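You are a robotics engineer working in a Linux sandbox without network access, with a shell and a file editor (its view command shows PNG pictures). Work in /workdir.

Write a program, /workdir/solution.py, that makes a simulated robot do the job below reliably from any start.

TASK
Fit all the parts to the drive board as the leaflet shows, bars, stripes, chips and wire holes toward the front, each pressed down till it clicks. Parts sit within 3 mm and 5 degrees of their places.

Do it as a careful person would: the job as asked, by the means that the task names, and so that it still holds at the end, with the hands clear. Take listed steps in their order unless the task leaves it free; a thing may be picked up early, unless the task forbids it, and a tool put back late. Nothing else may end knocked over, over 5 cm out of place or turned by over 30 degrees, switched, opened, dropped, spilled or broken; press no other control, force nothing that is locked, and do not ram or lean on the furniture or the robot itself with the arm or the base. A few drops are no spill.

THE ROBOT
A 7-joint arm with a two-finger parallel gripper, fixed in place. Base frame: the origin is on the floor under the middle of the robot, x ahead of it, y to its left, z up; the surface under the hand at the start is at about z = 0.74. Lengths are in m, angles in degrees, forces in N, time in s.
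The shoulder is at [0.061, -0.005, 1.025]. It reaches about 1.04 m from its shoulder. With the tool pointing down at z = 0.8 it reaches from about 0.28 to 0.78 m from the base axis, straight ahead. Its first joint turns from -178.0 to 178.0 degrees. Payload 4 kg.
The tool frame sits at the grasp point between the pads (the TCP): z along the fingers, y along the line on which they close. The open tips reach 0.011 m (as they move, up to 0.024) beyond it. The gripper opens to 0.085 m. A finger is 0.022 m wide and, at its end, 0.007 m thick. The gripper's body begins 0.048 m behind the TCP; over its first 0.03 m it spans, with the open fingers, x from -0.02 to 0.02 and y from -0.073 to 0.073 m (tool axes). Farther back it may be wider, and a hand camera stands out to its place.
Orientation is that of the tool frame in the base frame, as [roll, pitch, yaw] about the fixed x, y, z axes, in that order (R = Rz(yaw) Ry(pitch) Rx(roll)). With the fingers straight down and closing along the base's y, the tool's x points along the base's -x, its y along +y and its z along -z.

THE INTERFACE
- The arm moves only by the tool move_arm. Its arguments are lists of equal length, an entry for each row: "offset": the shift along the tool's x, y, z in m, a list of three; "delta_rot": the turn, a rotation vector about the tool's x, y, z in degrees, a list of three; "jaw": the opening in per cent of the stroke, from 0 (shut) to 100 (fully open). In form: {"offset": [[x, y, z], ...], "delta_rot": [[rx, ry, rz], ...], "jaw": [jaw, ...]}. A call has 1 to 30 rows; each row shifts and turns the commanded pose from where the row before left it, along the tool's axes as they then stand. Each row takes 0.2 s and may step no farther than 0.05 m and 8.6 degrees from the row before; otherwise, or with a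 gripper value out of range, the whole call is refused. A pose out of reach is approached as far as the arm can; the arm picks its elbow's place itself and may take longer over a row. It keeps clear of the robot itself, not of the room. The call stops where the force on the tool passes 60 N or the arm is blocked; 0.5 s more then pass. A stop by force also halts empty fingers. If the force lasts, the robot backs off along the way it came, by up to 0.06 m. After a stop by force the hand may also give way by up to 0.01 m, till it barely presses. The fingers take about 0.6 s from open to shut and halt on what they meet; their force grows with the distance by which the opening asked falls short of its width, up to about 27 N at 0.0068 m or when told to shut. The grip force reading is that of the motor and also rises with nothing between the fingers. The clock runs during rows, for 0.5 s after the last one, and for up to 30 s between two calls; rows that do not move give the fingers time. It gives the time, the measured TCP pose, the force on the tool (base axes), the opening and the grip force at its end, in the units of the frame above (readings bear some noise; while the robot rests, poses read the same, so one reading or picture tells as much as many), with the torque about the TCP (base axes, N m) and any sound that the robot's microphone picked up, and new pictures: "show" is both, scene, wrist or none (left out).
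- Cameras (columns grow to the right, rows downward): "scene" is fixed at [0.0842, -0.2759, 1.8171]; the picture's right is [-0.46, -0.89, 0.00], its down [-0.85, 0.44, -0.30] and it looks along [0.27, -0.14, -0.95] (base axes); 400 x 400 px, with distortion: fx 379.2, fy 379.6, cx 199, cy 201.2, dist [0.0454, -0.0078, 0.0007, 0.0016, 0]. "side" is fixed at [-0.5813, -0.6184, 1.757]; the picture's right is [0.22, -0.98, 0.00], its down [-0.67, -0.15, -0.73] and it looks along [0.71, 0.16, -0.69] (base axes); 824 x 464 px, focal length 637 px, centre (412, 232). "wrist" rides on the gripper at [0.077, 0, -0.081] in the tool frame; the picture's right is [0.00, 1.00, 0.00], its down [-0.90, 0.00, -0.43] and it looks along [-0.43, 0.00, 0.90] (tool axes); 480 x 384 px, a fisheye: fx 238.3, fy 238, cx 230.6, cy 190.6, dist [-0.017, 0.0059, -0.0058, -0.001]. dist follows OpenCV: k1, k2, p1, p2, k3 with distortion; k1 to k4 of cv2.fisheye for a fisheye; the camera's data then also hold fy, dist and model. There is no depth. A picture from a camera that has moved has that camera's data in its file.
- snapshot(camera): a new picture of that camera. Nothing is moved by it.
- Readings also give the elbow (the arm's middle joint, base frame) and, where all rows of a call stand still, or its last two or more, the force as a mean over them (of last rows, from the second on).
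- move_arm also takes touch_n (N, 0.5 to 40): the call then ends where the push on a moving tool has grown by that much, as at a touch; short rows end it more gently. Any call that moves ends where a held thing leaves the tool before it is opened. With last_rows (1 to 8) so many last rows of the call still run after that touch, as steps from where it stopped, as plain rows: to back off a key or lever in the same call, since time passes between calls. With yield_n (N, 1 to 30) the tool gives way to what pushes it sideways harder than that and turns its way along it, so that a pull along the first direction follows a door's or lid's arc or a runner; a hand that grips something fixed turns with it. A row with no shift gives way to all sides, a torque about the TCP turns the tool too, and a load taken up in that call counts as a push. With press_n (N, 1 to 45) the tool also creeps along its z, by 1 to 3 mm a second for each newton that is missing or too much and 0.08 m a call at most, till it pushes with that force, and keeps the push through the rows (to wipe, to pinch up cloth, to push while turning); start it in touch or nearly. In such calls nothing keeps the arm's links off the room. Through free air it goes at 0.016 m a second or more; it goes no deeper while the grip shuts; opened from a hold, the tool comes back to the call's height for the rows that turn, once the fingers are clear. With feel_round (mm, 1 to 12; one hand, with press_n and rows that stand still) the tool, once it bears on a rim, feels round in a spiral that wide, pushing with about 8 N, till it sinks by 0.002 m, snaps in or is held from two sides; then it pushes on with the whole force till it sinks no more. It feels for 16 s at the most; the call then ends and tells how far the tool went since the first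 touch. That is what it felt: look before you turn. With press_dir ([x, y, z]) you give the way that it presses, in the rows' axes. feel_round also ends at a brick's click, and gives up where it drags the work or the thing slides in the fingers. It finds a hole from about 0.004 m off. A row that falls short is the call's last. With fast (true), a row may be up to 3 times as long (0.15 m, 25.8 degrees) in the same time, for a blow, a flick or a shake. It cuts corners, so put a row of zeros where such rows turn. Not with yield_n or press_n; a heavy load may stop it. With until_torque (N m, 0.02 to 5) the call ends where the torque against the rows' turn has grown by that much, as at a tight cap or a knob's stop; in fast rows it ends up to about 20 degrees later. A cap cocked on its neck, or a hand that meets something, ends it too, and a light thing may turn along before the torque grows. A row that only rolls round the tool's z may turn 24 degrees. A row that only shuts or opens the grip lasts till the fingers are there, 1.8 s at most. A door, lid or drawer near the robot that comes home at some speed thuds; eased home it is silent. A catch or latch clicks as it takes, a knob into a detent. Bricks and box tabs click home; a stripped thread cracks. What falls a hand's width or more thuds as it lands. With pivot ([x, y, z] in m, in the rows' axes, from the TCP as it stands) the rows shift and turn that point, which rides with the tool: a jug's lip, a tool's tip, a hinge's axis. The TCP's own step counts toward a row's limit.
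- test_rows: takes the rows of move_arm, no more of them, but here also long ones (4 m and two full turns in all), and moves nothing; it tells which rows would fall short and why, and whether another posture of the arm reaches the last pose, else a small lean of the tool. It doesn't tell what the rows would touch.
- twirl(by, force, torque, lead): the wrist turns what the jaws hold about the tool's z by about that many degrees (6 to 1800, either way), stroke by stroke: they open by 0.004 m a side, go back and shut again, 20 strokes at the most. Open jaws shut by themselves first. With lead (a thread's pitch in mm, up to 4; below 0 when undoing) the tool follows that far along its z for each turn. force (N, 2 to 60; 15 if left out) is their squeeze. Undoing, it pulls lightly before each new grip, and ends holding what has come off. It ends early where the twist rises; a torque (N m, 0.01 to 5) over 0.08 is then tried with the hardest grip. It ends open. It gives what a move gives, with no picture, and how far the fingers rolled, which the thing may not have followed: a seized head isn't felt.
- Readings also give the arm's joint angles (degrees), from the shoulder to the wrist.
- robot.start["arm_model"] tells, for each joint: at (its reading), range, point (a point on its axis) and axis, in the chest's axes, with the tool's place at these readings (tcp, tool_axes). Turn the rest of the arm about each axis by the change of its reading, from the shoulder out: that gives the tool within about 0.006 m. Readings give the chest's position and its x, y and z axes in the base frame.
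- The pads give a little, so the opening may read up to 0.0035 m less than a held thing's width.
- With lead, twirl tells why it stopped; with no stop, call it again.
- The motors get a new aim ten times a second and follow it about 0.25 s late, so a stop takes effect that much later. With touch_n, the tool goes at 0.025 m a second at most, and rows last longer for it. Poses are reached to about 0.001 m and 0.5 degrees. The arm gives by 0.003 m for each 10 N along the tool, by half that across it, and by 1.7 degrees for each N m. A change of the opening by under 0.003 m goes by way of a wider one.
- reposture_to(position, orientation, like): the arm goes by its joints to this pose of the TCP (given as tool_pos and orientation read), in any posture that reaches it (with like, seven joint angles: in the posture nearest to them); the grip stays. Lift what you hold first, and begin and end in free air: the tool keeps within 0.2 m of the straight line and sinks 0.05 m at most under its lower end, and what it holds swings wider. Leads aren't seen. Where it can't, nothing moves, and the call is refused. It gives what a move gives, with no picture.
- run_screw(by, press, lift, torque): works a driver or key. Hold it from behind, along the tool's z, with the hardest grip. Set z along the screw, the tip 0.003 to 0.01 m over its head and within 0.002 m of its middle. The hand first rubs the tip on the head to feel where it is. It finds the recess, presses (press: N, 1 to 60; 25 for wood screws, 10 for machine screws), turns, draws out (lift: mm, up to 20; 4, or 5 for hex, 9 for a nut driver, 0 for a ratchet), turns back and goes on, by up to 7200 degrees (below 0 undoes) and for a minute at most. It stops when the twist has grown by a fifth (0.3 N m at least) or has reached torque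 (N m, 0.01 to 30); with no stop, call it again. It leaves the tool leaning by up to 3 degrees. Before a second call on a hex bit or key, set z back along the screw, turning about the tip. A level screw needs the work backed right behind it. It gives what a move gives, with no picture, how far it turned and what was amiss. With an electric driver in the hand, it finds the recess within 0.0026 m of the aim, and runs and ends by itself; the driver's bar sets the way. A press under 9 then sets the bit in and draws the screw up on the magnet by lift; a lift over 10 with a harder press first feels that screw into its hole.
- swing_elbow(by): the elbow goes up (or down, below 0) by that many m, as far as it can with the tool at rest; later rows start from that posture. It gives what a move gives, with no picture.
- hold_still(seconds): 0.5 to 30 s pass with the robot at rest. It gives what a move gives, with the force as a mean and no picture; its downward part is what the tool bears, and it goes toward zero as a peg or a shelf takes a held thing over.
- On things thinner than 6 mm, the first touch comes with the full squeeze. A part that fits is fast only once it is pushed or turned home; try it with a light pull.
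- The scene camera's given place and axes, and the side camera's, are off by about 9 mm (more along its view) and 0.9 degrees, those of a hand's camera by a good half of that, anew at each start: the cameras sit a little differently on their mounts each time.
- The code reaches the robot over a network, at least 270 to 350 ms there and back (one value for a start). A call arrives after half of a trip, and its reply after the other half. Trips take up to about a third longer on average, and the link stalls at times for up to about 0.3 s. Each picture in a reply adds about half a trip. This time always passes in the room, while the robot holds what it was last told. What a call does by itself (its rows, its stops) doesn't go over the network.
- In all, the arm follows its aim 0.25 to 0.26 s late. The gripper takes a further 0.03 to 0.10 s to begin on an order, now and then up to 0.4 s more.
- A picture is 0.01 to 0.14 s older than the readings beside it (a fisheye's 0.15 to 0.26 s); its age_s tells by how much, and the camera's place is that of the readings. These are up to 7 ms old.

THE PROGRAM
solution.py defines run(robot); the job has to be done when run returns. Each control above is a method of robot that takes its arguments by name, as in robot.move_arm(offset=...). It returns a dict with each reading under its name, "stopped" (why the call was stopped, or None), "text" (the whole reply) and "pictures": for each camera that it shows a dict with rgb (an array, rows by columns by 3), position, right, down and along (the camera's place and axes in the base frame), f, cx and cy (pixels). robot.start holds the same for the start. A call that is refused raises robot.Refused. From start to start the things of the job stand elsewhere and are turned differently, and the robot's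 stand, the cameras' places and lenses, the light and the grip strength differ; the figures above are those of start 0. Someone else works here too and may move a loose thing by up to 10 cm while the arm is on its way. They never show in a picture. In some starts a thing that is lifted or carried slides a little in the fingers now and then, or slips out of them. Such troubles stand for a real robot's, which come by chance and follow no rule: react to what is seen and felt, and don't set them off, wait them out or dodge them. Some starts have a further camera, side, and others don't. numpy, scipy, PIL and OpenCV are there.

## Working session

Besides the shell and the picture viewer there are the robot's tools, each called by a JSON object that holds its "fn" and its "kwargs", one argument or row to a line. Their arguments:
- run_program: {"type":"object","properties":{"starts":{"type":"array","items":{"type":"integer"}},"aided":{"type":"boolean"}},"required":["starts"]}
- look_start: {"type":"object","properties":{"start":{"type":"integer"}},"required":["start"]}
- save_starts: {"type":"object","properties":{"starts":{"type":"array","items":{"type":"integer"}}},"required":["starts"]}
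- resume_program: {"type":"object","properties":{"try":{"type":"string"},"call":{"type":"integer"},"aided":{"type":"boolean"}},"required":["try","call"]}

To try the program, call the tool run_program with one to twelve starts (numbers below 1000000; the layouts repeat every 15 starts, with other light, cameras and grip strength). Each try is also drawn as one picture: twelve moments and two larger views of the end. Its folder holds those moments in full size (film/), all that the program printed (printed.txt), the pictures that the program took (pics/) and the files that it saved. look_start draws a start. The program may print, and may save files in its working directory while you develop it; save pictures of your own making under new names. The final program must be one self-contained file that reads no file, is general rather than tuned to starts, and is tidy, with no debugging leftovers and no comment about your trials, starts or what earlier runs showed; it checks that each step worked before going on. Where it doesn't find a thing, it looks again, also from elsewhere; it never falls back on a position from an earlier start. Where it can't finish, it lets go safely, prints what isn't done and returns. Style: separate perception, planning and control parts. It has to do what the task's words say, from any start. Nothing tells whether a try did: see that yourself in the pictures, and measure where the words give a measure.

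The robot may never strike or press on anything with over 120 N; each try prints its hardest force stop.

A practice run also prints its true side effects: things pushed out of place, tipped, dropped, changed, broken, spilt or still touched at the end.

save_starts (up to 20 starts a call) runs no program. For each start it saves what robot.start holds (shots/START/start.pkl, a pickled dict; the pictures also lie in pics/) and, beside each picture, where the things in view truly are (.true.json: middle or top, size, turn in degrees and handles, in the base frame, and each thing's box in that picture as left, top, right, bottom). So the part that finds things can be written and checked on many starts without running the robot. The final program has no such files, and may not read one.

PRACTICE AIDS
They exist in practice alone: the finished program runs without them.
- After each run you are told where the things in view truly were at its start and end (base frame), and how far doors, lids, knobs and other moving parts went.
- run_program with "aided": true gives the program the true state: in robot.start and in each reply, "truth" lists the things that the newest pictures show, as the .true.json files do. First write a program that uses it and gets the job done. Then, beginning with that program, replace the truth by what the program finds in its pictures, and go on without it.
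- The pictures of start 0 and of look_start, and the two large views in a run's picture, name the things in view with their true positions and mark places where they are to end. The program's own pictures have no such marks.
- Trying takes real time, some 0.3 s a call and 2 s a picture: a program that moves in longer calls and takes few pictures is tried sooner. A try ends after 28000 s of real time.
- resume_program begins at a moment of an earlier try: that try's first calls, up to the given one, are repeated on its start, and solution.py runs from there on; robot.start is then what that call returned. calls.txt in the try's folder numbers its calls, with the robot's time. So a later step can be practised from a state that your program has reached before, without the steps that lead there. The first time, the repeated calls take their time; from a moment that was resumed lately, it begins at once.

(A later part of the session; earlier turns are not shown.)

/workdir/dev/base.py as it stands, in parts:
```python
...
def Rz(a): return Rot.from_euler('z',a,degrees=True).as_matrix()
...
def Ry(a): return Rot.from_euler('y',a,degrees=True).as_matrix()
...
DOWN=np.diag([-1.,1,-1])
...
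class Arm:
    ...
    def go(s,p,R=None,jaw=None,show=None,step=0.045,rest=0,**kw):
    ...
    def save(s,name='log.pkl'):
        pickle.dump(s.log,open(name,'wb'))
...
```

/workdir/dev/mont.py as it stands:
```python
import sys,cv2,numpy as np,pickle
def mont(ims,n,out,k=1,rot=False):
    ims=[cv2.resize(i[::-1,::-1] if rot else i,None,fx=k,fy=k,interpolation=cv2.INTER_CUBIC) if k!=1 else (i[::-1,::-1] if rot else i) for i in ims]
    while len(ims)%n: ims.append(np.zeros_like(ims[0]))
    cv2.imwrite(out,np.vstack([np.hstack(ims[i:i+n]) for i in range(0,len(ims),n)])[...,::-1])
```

View /workdir/v/a.png

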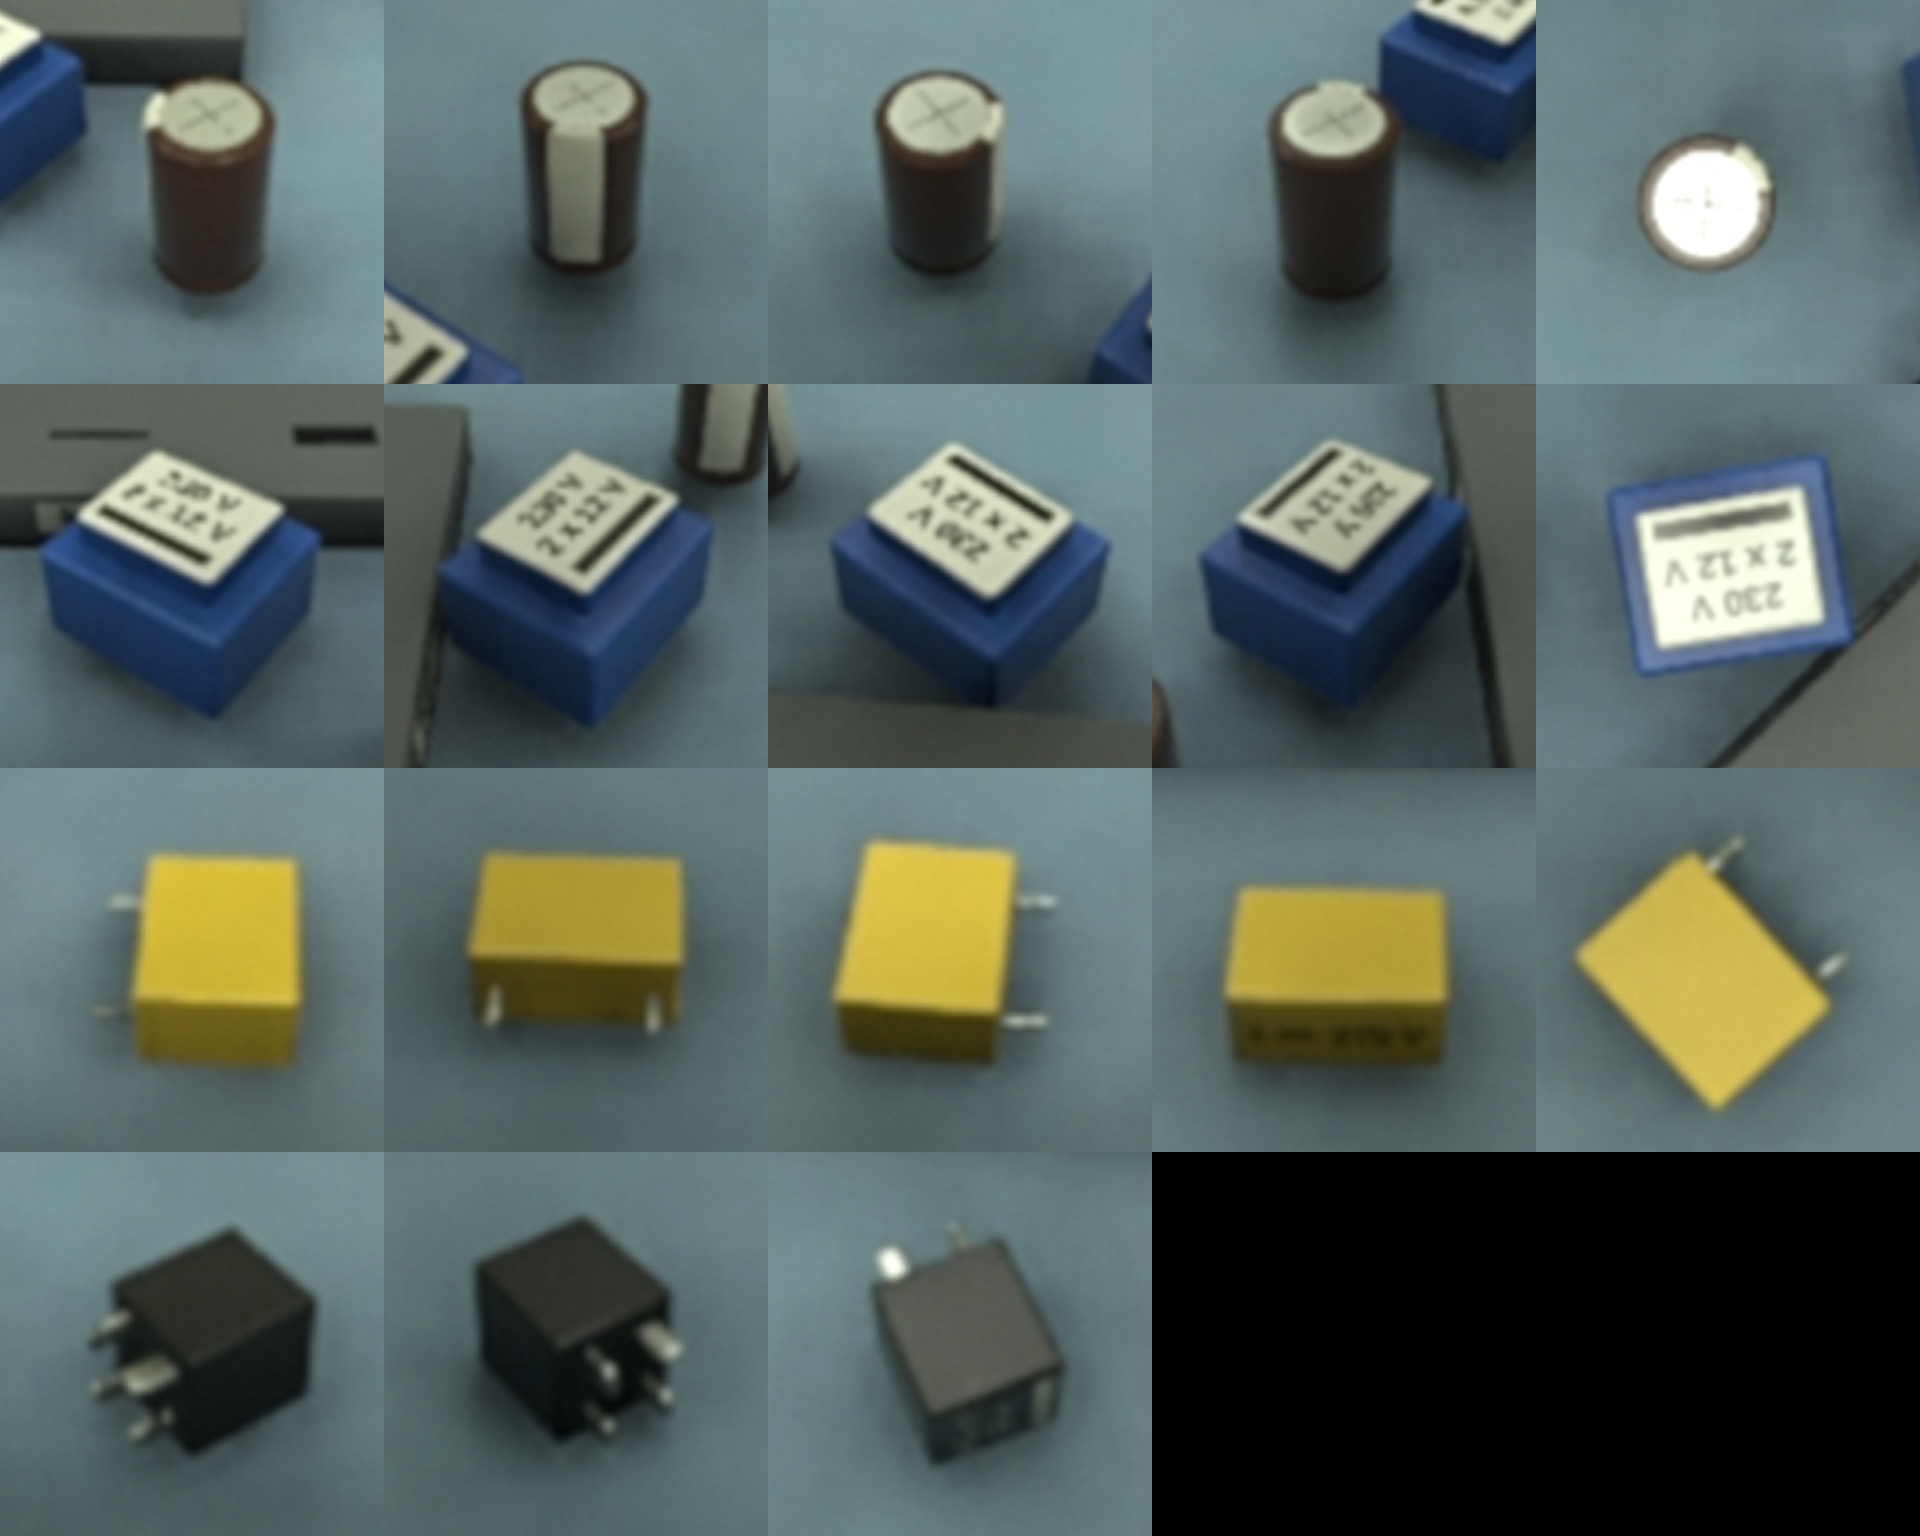

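View /workdir/v/b.png

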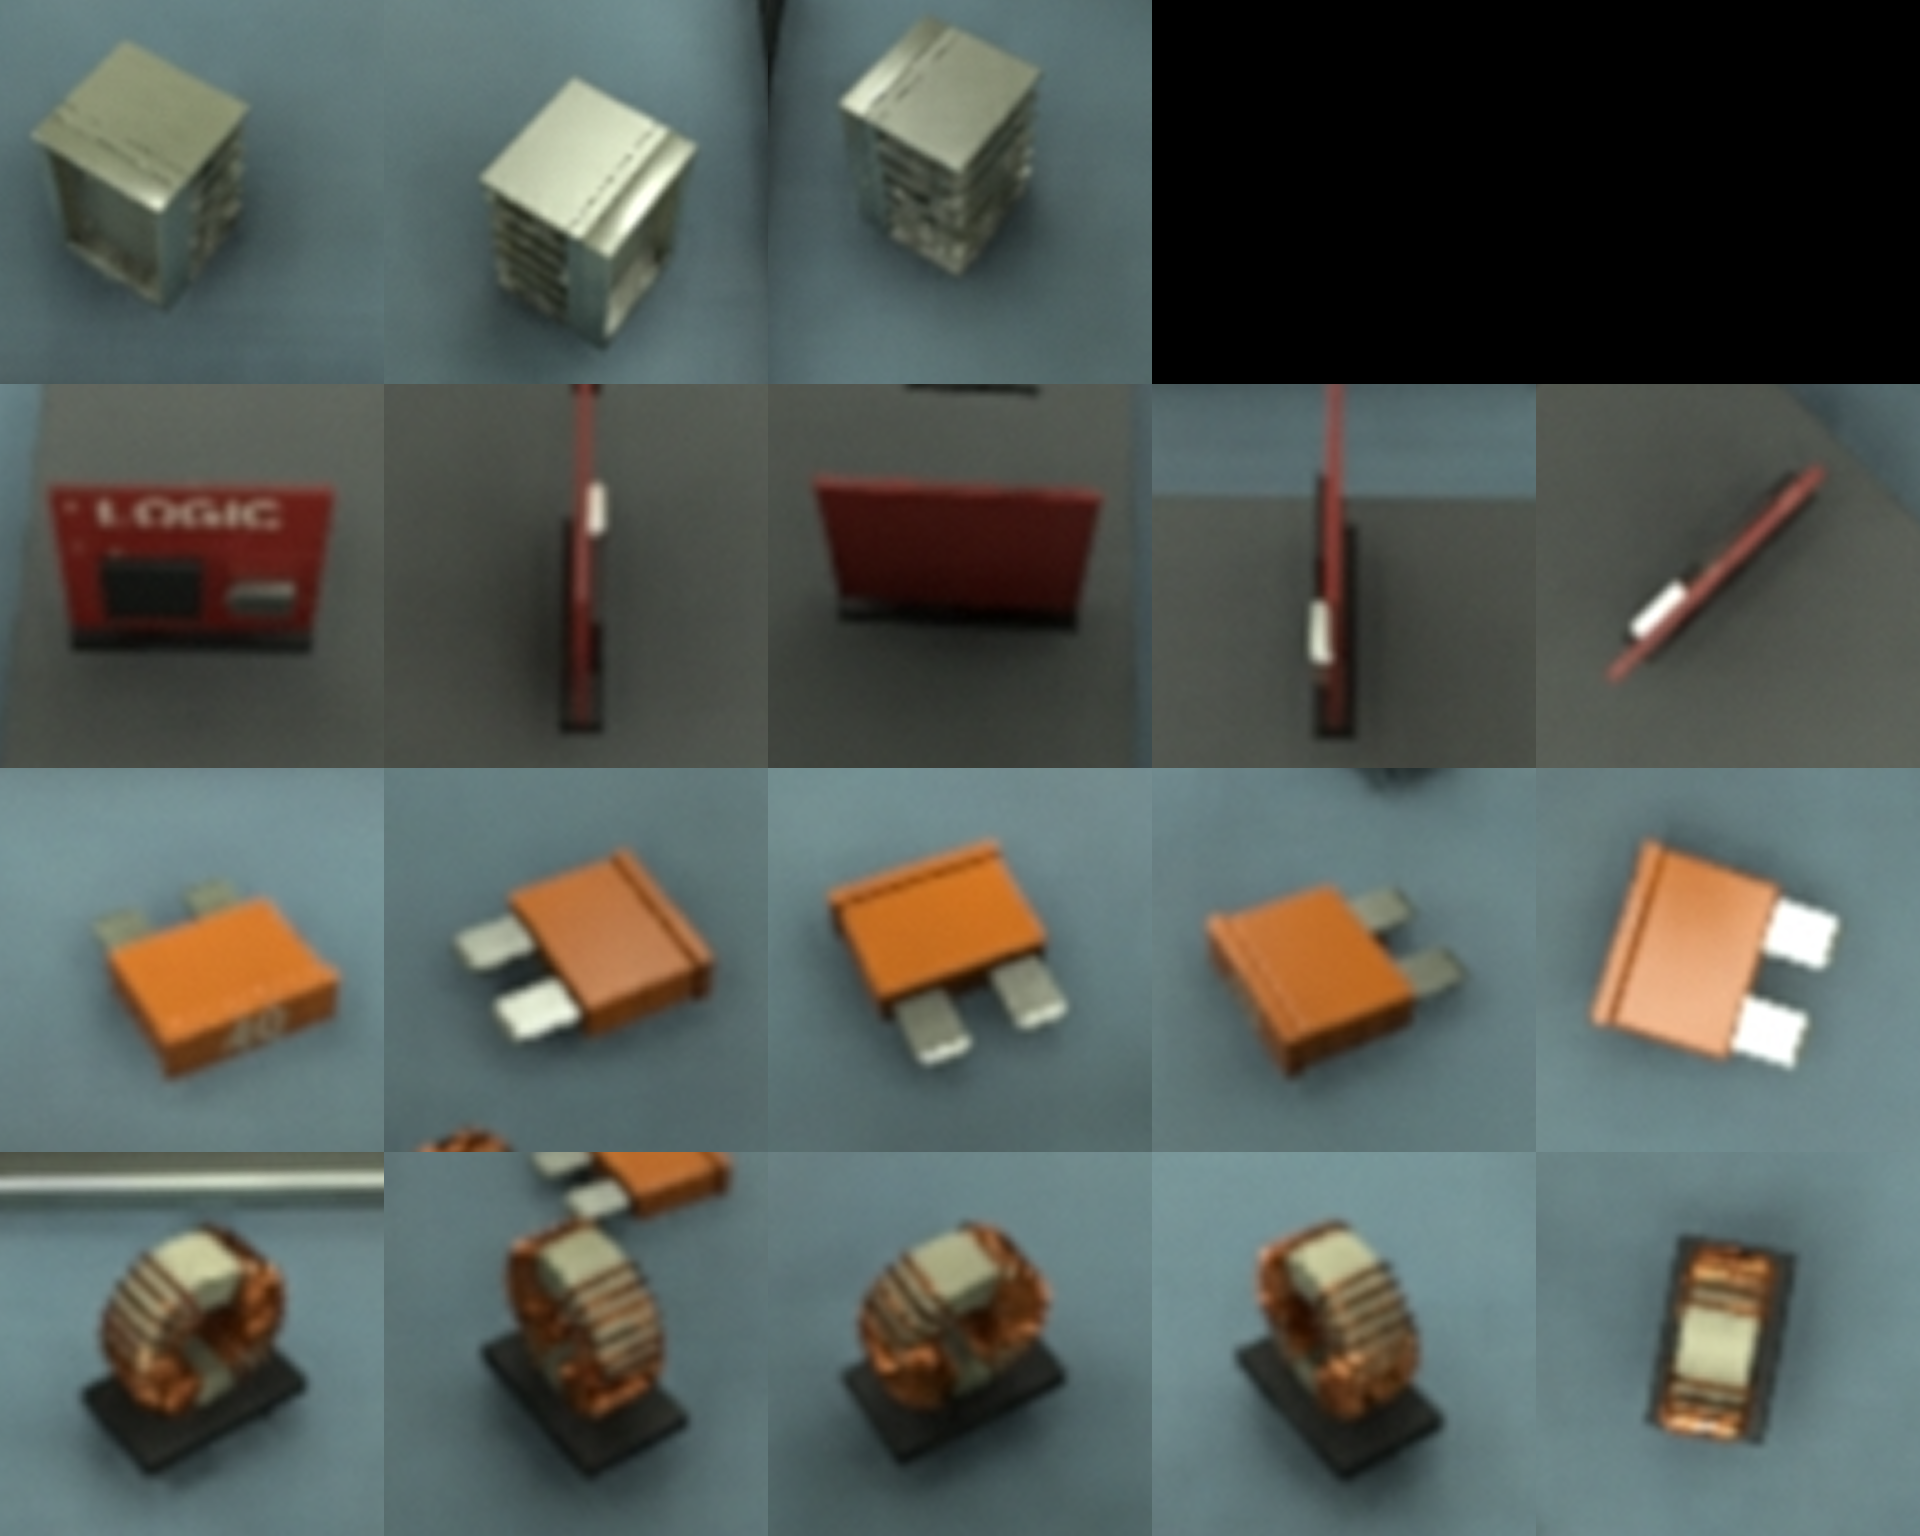

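View /workdir/v/c.png

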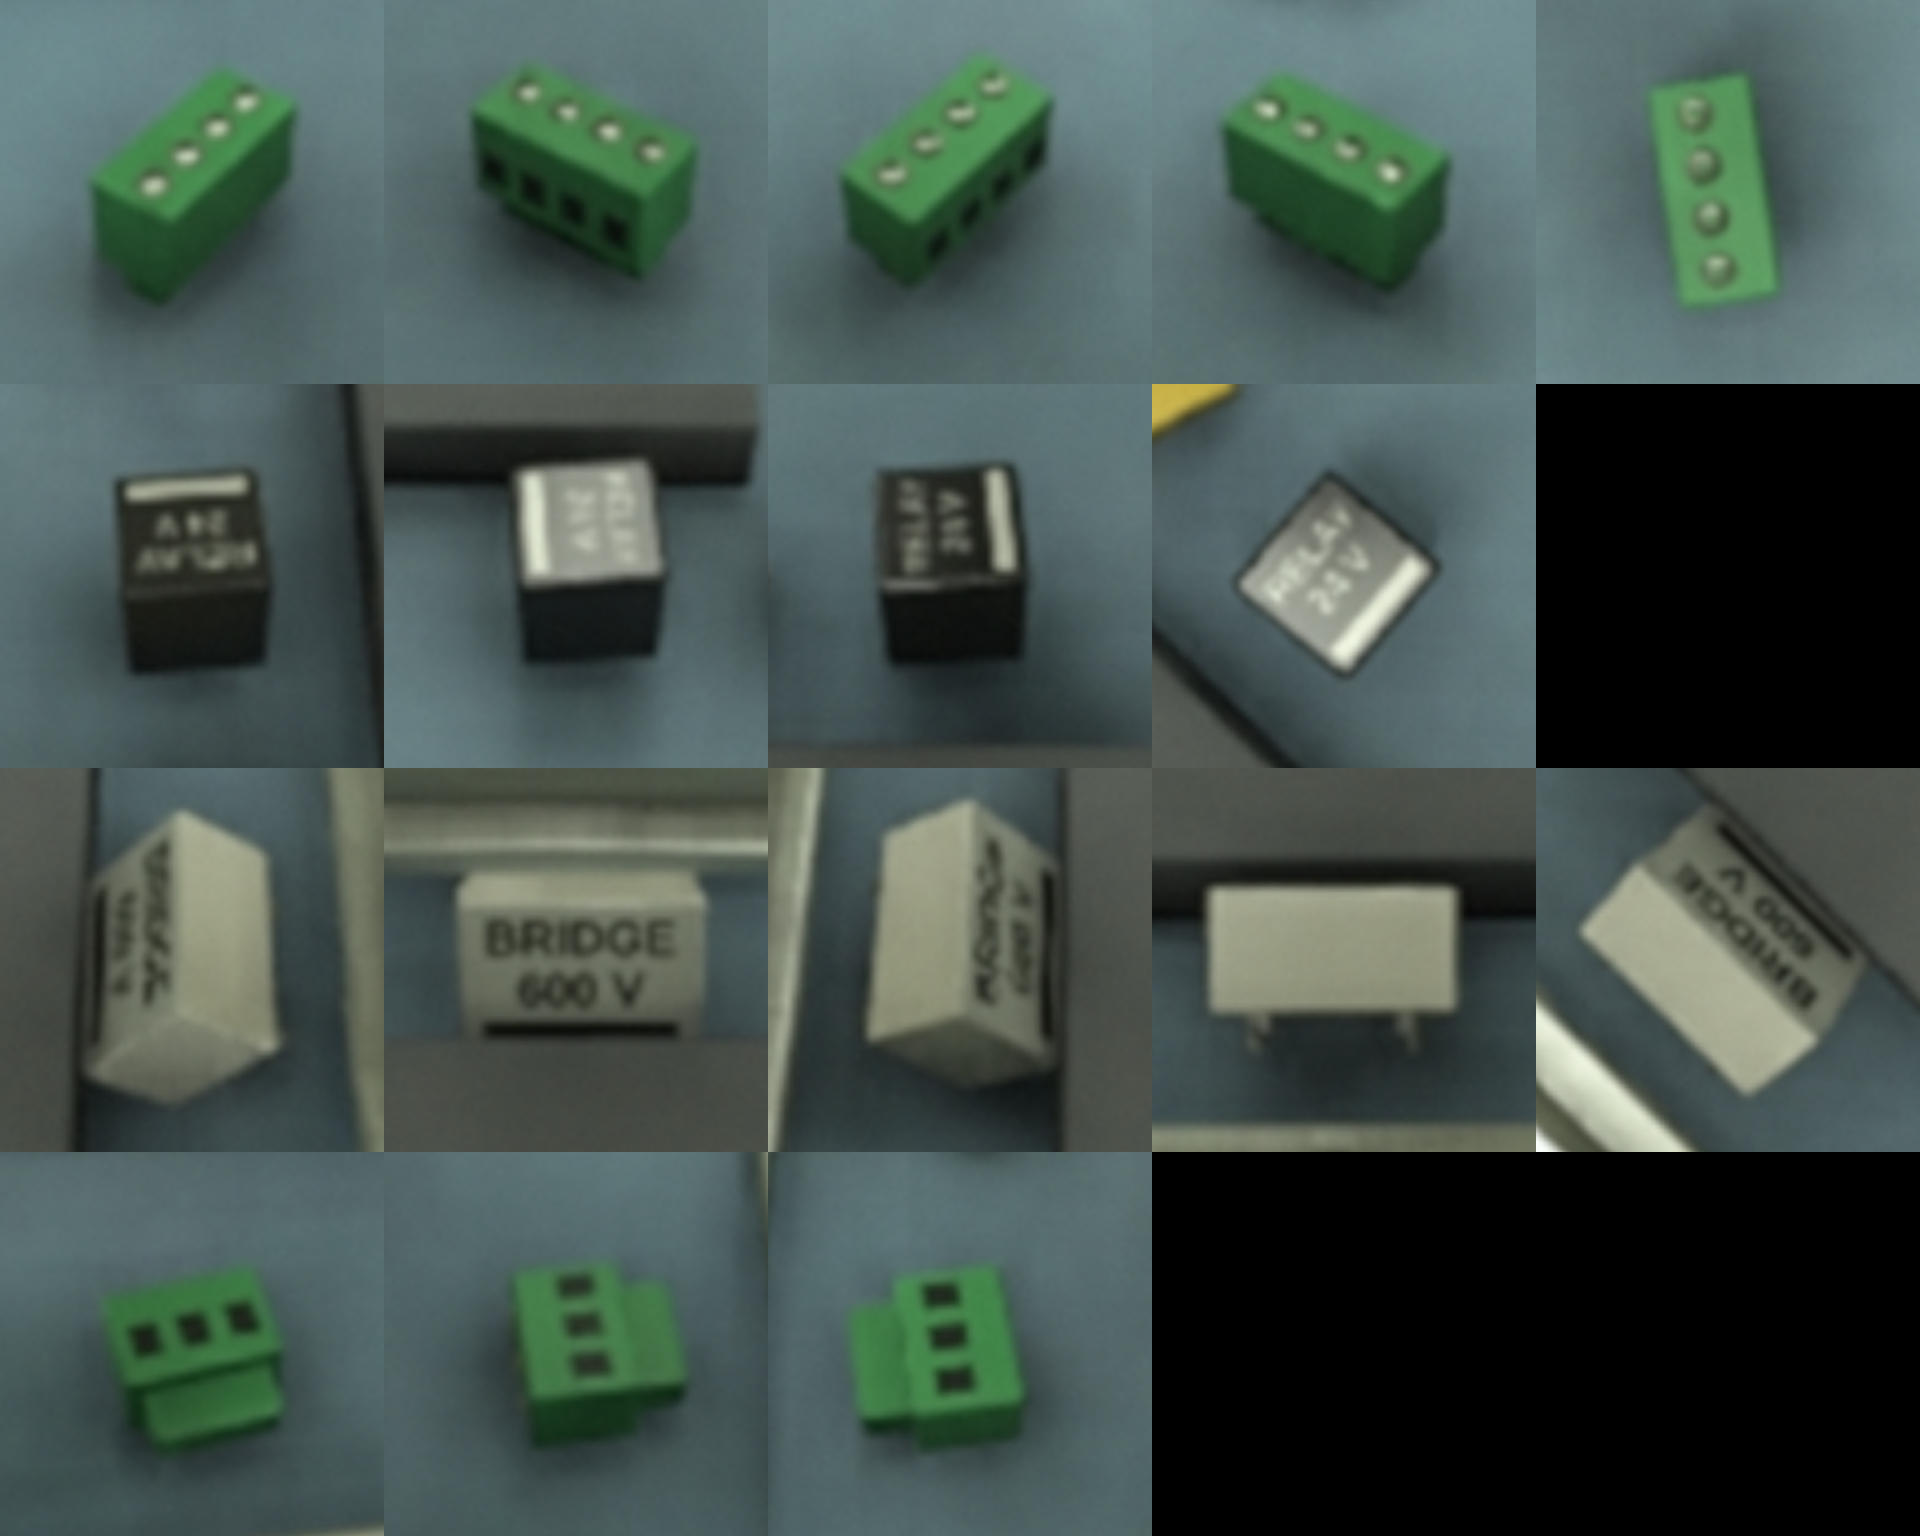

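```bash
cd /workdir
cat >> dev/base.py <<'EOF'
def tool(cdeg,tilt=0):
    "closing axis (tool y) at heading cdeg"
    return Rz(cdeg-90)@DOWN@Ry(tilt)
def tip(w): return 0.011+np.sqrt(0.0575**2-(w/2-0.0055)**2)-0.044
def brd(x,y,z=0): return np.array([0.558+y/1000,0.0897-x/1000,z])
def pct(w): return float(np.clip(w/0.085*100,0,100))
def fine(a,T,R=None,tol=0.0003,n=5):
    T=np.array(T,float); a.go(T,R)
    for i in range(n):
        e=T-np.array(a.last['tool_pos'])
        if np.linalg.norm(e)<tol: break
        a.go(a.p+e)
def rep(a,s='',ref=np.zeros(3)):
    l=a.last; ex=[t for t in l['text'].split('\n') if not any(t.startswith(k) for k in ('t:','tool_pos','orient','force:','wrist_t','grip','joint','elbow','chest','pictures','truth'))]
    print(s,np.round((np.array(l['tool_pos'])-ref)*1000,1),'cmd',np.round((a.p-ref)*1000,1),'F',l['force'],'T',l['wrist_torque'],'w',l['grip_width'],l['gripper_force'],l['stopped'],ex)
def truth(a,name,near):
    r=a.r.snapshot(camera='scene'); t=min([t for t in r['truth'] if t['name']==name],key=lambda t:np.linalg.norm(np.array(t['centre'])-near)); print(t); return t
def setjaw(a,w,rest=3): a.go(a.p,jaw=pct(w),rest=rest)
def travel(a,p,R,z=0.88):
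    a.go([a.p[0],a.p[1],max(a.p[2],z)]); a.go([p[0],p[1],max(p[2],z)],R)
EOF
cat > dev/ex1.py <<'EOF'
def run(robot):
    a=Arm(robot)
    c=np.array([0.505,0.499,0.755+tip(0.022)])
    setjaw(a,0.04)
    travel(a,c,tool(5)); fine(a,c+[0,0,0.03]); fine(a,c); setjaw(a,0); rep(a,'g1'); setjaw(a,0.04)
    a.go(c+[0,0,0.03]); a.go(c+[0,0,0.03],tool(-85)); fine(a,c); setjaw(a,0); rep(a,'g2')
    a.go(c+[0,0,0.03],show='wrist',rest=1)
    S=brd(-108,-5,c[2]+0.0333)
    travel(a,S,tool(-170)); a.go([S[0],S[1],0.88],tool(-270)); fine(a,S+[0,0,0.003]); a.go(a.p,show='wrist')
    for d in [(0,3),(0,2),(0,1.5),(0,1),(2,0),(1.5,0),(1,0),(0,0)]:
        fine(a,S+[d[0]/1000,d[1]/1000,0.002]); rep(a,str(d),S)
        for k in range(4):
            a.go(a.p-[0,0,0.0018],rest=2); rep(a,'   ',S)
            if a.last['force'][2]>9: break
        a.go(a.p+[0,0,0.008])
    fine(a,S+[0,0,0.001])
    for k in range(16):
        a.go(a.p-[0,0,0.001],rest=2); rep(a,'   ',S)
        if a.last['force'][2]>40: break
    a.go(a.p,show='wrist')
    print(a.last['text'])
    for k in range(9):
        a.go(a.p+[0,0,0.002],rest=2); rep(a,' up',S)
    setjaw(a,0.035); a.go(a.p+[0,0,0.05],show='wrist')
    a.save()
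EOF
cat dev/base.py dev/ex1.py > solution.py
```

```text
(no output)
```

{"fn": "run_program", "kwargs": {
  "starts": [12]
}}

```text
start 12: the program ran to its end; ended at 203 s after 155 calls; force stops 0; side effects: none; picture: runs/007_start12/film.png
truly, at the start (base frame, m): film capacitor middle [0.54, -0.359, 0.747], turned -3.0 degrees; film capacitor middle [0.454, 0.498, 0.747], turned 72.0 degrees; red fuse middle [0.443, -0.051, 0.744], turned 90.0 degrees; blue fuse middle [0.379, 0.376, 0.744], turned 82.0 degrees; orange fuse middle [0.397, 0.055, 0.744], turned -63.0 degrees; three-way connector middle [0.683, -0.005, 0.747], turned -82.0 degrees; two-way connector middle [0.689, 0.054, 0.752], turned -131.0 degrees; four-way connector middle [0.385, 0.289, 0.752], turned 143.0 degrees; cube relay middle [0.505, 0.499, 0.756], turned 95.0 degrees; cube relay middle [0.657, -0.348, 0.751], turned 125.0 degrees; cube relay middle [0.582, 0.512, 0.756], turned -116.0 degrees; red card middle [0.605, -0.144, 0.774], turned -90.0 degrees; purple card middle [0.573, 0.38, 0.774], turned -90.0 degrees; ring inductor middle [0.406, 0.121, 0.759], turned 125.0 degrees; power module middle [0.558, 0.273, 0.753], turned 180.0 degrees; round capacitor middle [0.694, 0.516, 0.764], turned -22.0 degrees
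truly, at the end (base frame, m): film capacitor middle [0.54, -0.359, 0.747], turned -3.0 degrees; film capacitor middle [0.454, 0.498, 0.747], turned 72.0 degrees; red fuse middle [0.443, -0.051, 0.744], turned 90.0 degrees; blue fuse middle [0.379, 0.376, 0.744], turned 82.0 degrees; orange fuse middle [0.397, 0.055, 0.744], turned -63.0 degrees; three-way connector middle [0.683, -0.005, 0.747], turned -82.0 degrees; two-way connector middle [0.689, 0.054, 0.752], turned -131.0 degrees; four-way connector middle [0.385, 0.289, 0.752], turned 143.0 degrees; cube relay middle [0.552, 0.196, 0.79], turned -90.0 degrees; cube relay middle [0.657, -0.348, 0.751], turned 125.0 degrees; cube relay middle [0.582, 0.512, 0.756], turned -116.0 degrees; red card middle [0.605, -0.144, 0.774], turned -90.0 degrees; purple card middle [0.573, 0.38, 0.774], turned -90.0 degrees; ring inductor middle [0.406, 0.121, 0.759], turned 125.0 degrees; power module middle [0.558, 0.273, 0.753], turned 180.0 degrees; round capacitor middle [0.694, 0.516, 0.764], turned -22.0 degrees
-0.06] w 0.0221 44.4 None ['mean force: [-0.79, 2.34, 13.1]']
    [ 0.6  0.1 -5.5] cmd [ 0.6  0.1 -7.5] F [-0.9, 2.0, 15.5] T [0.06, 0.15, -0.04] w 0.0221 43.6 None ['mean force: [-1.34, 2.2, 15.45]']
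    [ 0.7  0.1 -5.5] cmd [ 0.6  0.1 -8.5] F [-2.0, 1.8, 17.3] T [0.01, 0.17, -0.01] w 0.0221 43.4 None ['mean force: [-1.77, 2.01, 17.13]']
t: 186.9
tool_pos: [0.5537, 0.1978, 0.807]
orientation: [179.6, 0.0, -179.9]
force: [-0.3, 2.7, 16.6]
mean force: [-1.65, 1.84, 17.24]
wrist_torque: [0.03, 0.13, 0.01]
grip_width: 0.0221
gripper_force: 42.8
joint angles: [48.6, 52.5, 49.2, 88.1, -44.3, 60.2, -167.5]
elbow: [0.2882, 0.2466, 1.2775]
joints allow a turn about the tool's z of: [20.0, -360.0]
chest position: [-0.0003, -0.0001, 1.0247]
chest axes: [[1.0, 0.0, 0.0004], [0.0, 1.0, 0.0001], [-0.0004, -0.0001, 1.0]]
 up [ 0.7  0.1 -5.5] cmd [ 0.6  0.1 -6.5] F [-1.2, 2.9, 15.0] T [0.06, 0.15, -0.01] w 0.0221 43.7 None ['mean force: [-1.42, 2.41, 15.16]']
 up [ 0.7  0.1 -5.5] cmd [ 0.6  0.1 -4.5] F [-0.1, 2.8, 11.6] T [0.09, 0.12, -0.03] w 0.0221 44.2 None ['mean force: [0.36, 2.62, 11.77]']
 up [ 0.7  0.1 -5.5] cmd [ 0.6  0.1 -2.5] F [1.7, 3.8, 6.0] T [0.07, 0.06, 0.01] w 0.0221 44.0 None ['mean force: [1.55, 2.95, 6.91]']
go [0.5536 0.1978 0.812 ] err [ 0.  0. -5.] rot [0. 0. 0.] F [3.2, 3.9, 2.0] w 0.0221 None [48.7, 52.4, 49.2, 88.3, -44.3, 60.0, -167.5]
 up [ 0.6  0.1 -5.5] cmd [ 0.6  0.1 -5.5] F [3.2, 3.9, 2.0] T [0.12, 0.0, -0.03] w 0.0221 43.9 None ['mean force: [3.02, 4.46, 2.62]']
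 up [ 0.6  0.1 -5.5] cmd [ 0.6  0.1 -3.5] F [4.1, 4.8, -1.3] T [0.15, -0.09, -0.02] w 0.0221 44.0 None ['mean force: [4.57, 4.87, -1.09]']
go [0.5536 0.1978 0.811 ] err [-0.1  0.  -4. ] rot [-0.  -0.1 -0. ] F [6.3, 4.7, -5.2] w 0.0221 None [48.8, 52.4, 49.2, 88.5, -44.3, 59.8, -167.4]
 up [ 0.5  0.1 -5.5] cmd [ 0.5  0.1 -5.5] F [6.3, 4.7, -5.2] T [0.22, -0.15, -0.02] w 0.0221 44.4 None ['mean force: [5.25, 5.29, -4.79]']
 up [ 0.5  0.1 -5.2] cmd [ 0.5  0.1 -3.5] F [5.4, 4.3, -7.5] T [0.14, -0.18, -0.02] w 0.0221 44.0 None ['mean force: [5.65, 4.24, -8.05]']
 up [ 0.3  0.4 -3.2] cmd [ 0.5  0.1 -1.5] F [5.1, 4.1, -8.6] T [0.16, -0.18, 0.0] w 0.0221 43.6 None ['mean force: [5.83, 4.49, -8.59]']
 up [-1.4 -1.5  2.6] cmd [0.5 0.1 0.5] F [0.4, 0.3, -0.3] T [-0.01, 0.01, 0.02] w 0.0221 43.8 None ['mean force: [0.58, 0.53, -0.49]', 'heard: pop']
go [0.5535 0.1978 0.863 ] err [-2.8 -2.   2.7] rot [0.3 0.3 0.1] F [-0.1, 0.0, -0.6] w 0.0347 None [50.2, 47.7, 52.4, 85.6, -39.8, 66.6, -170.7]
```

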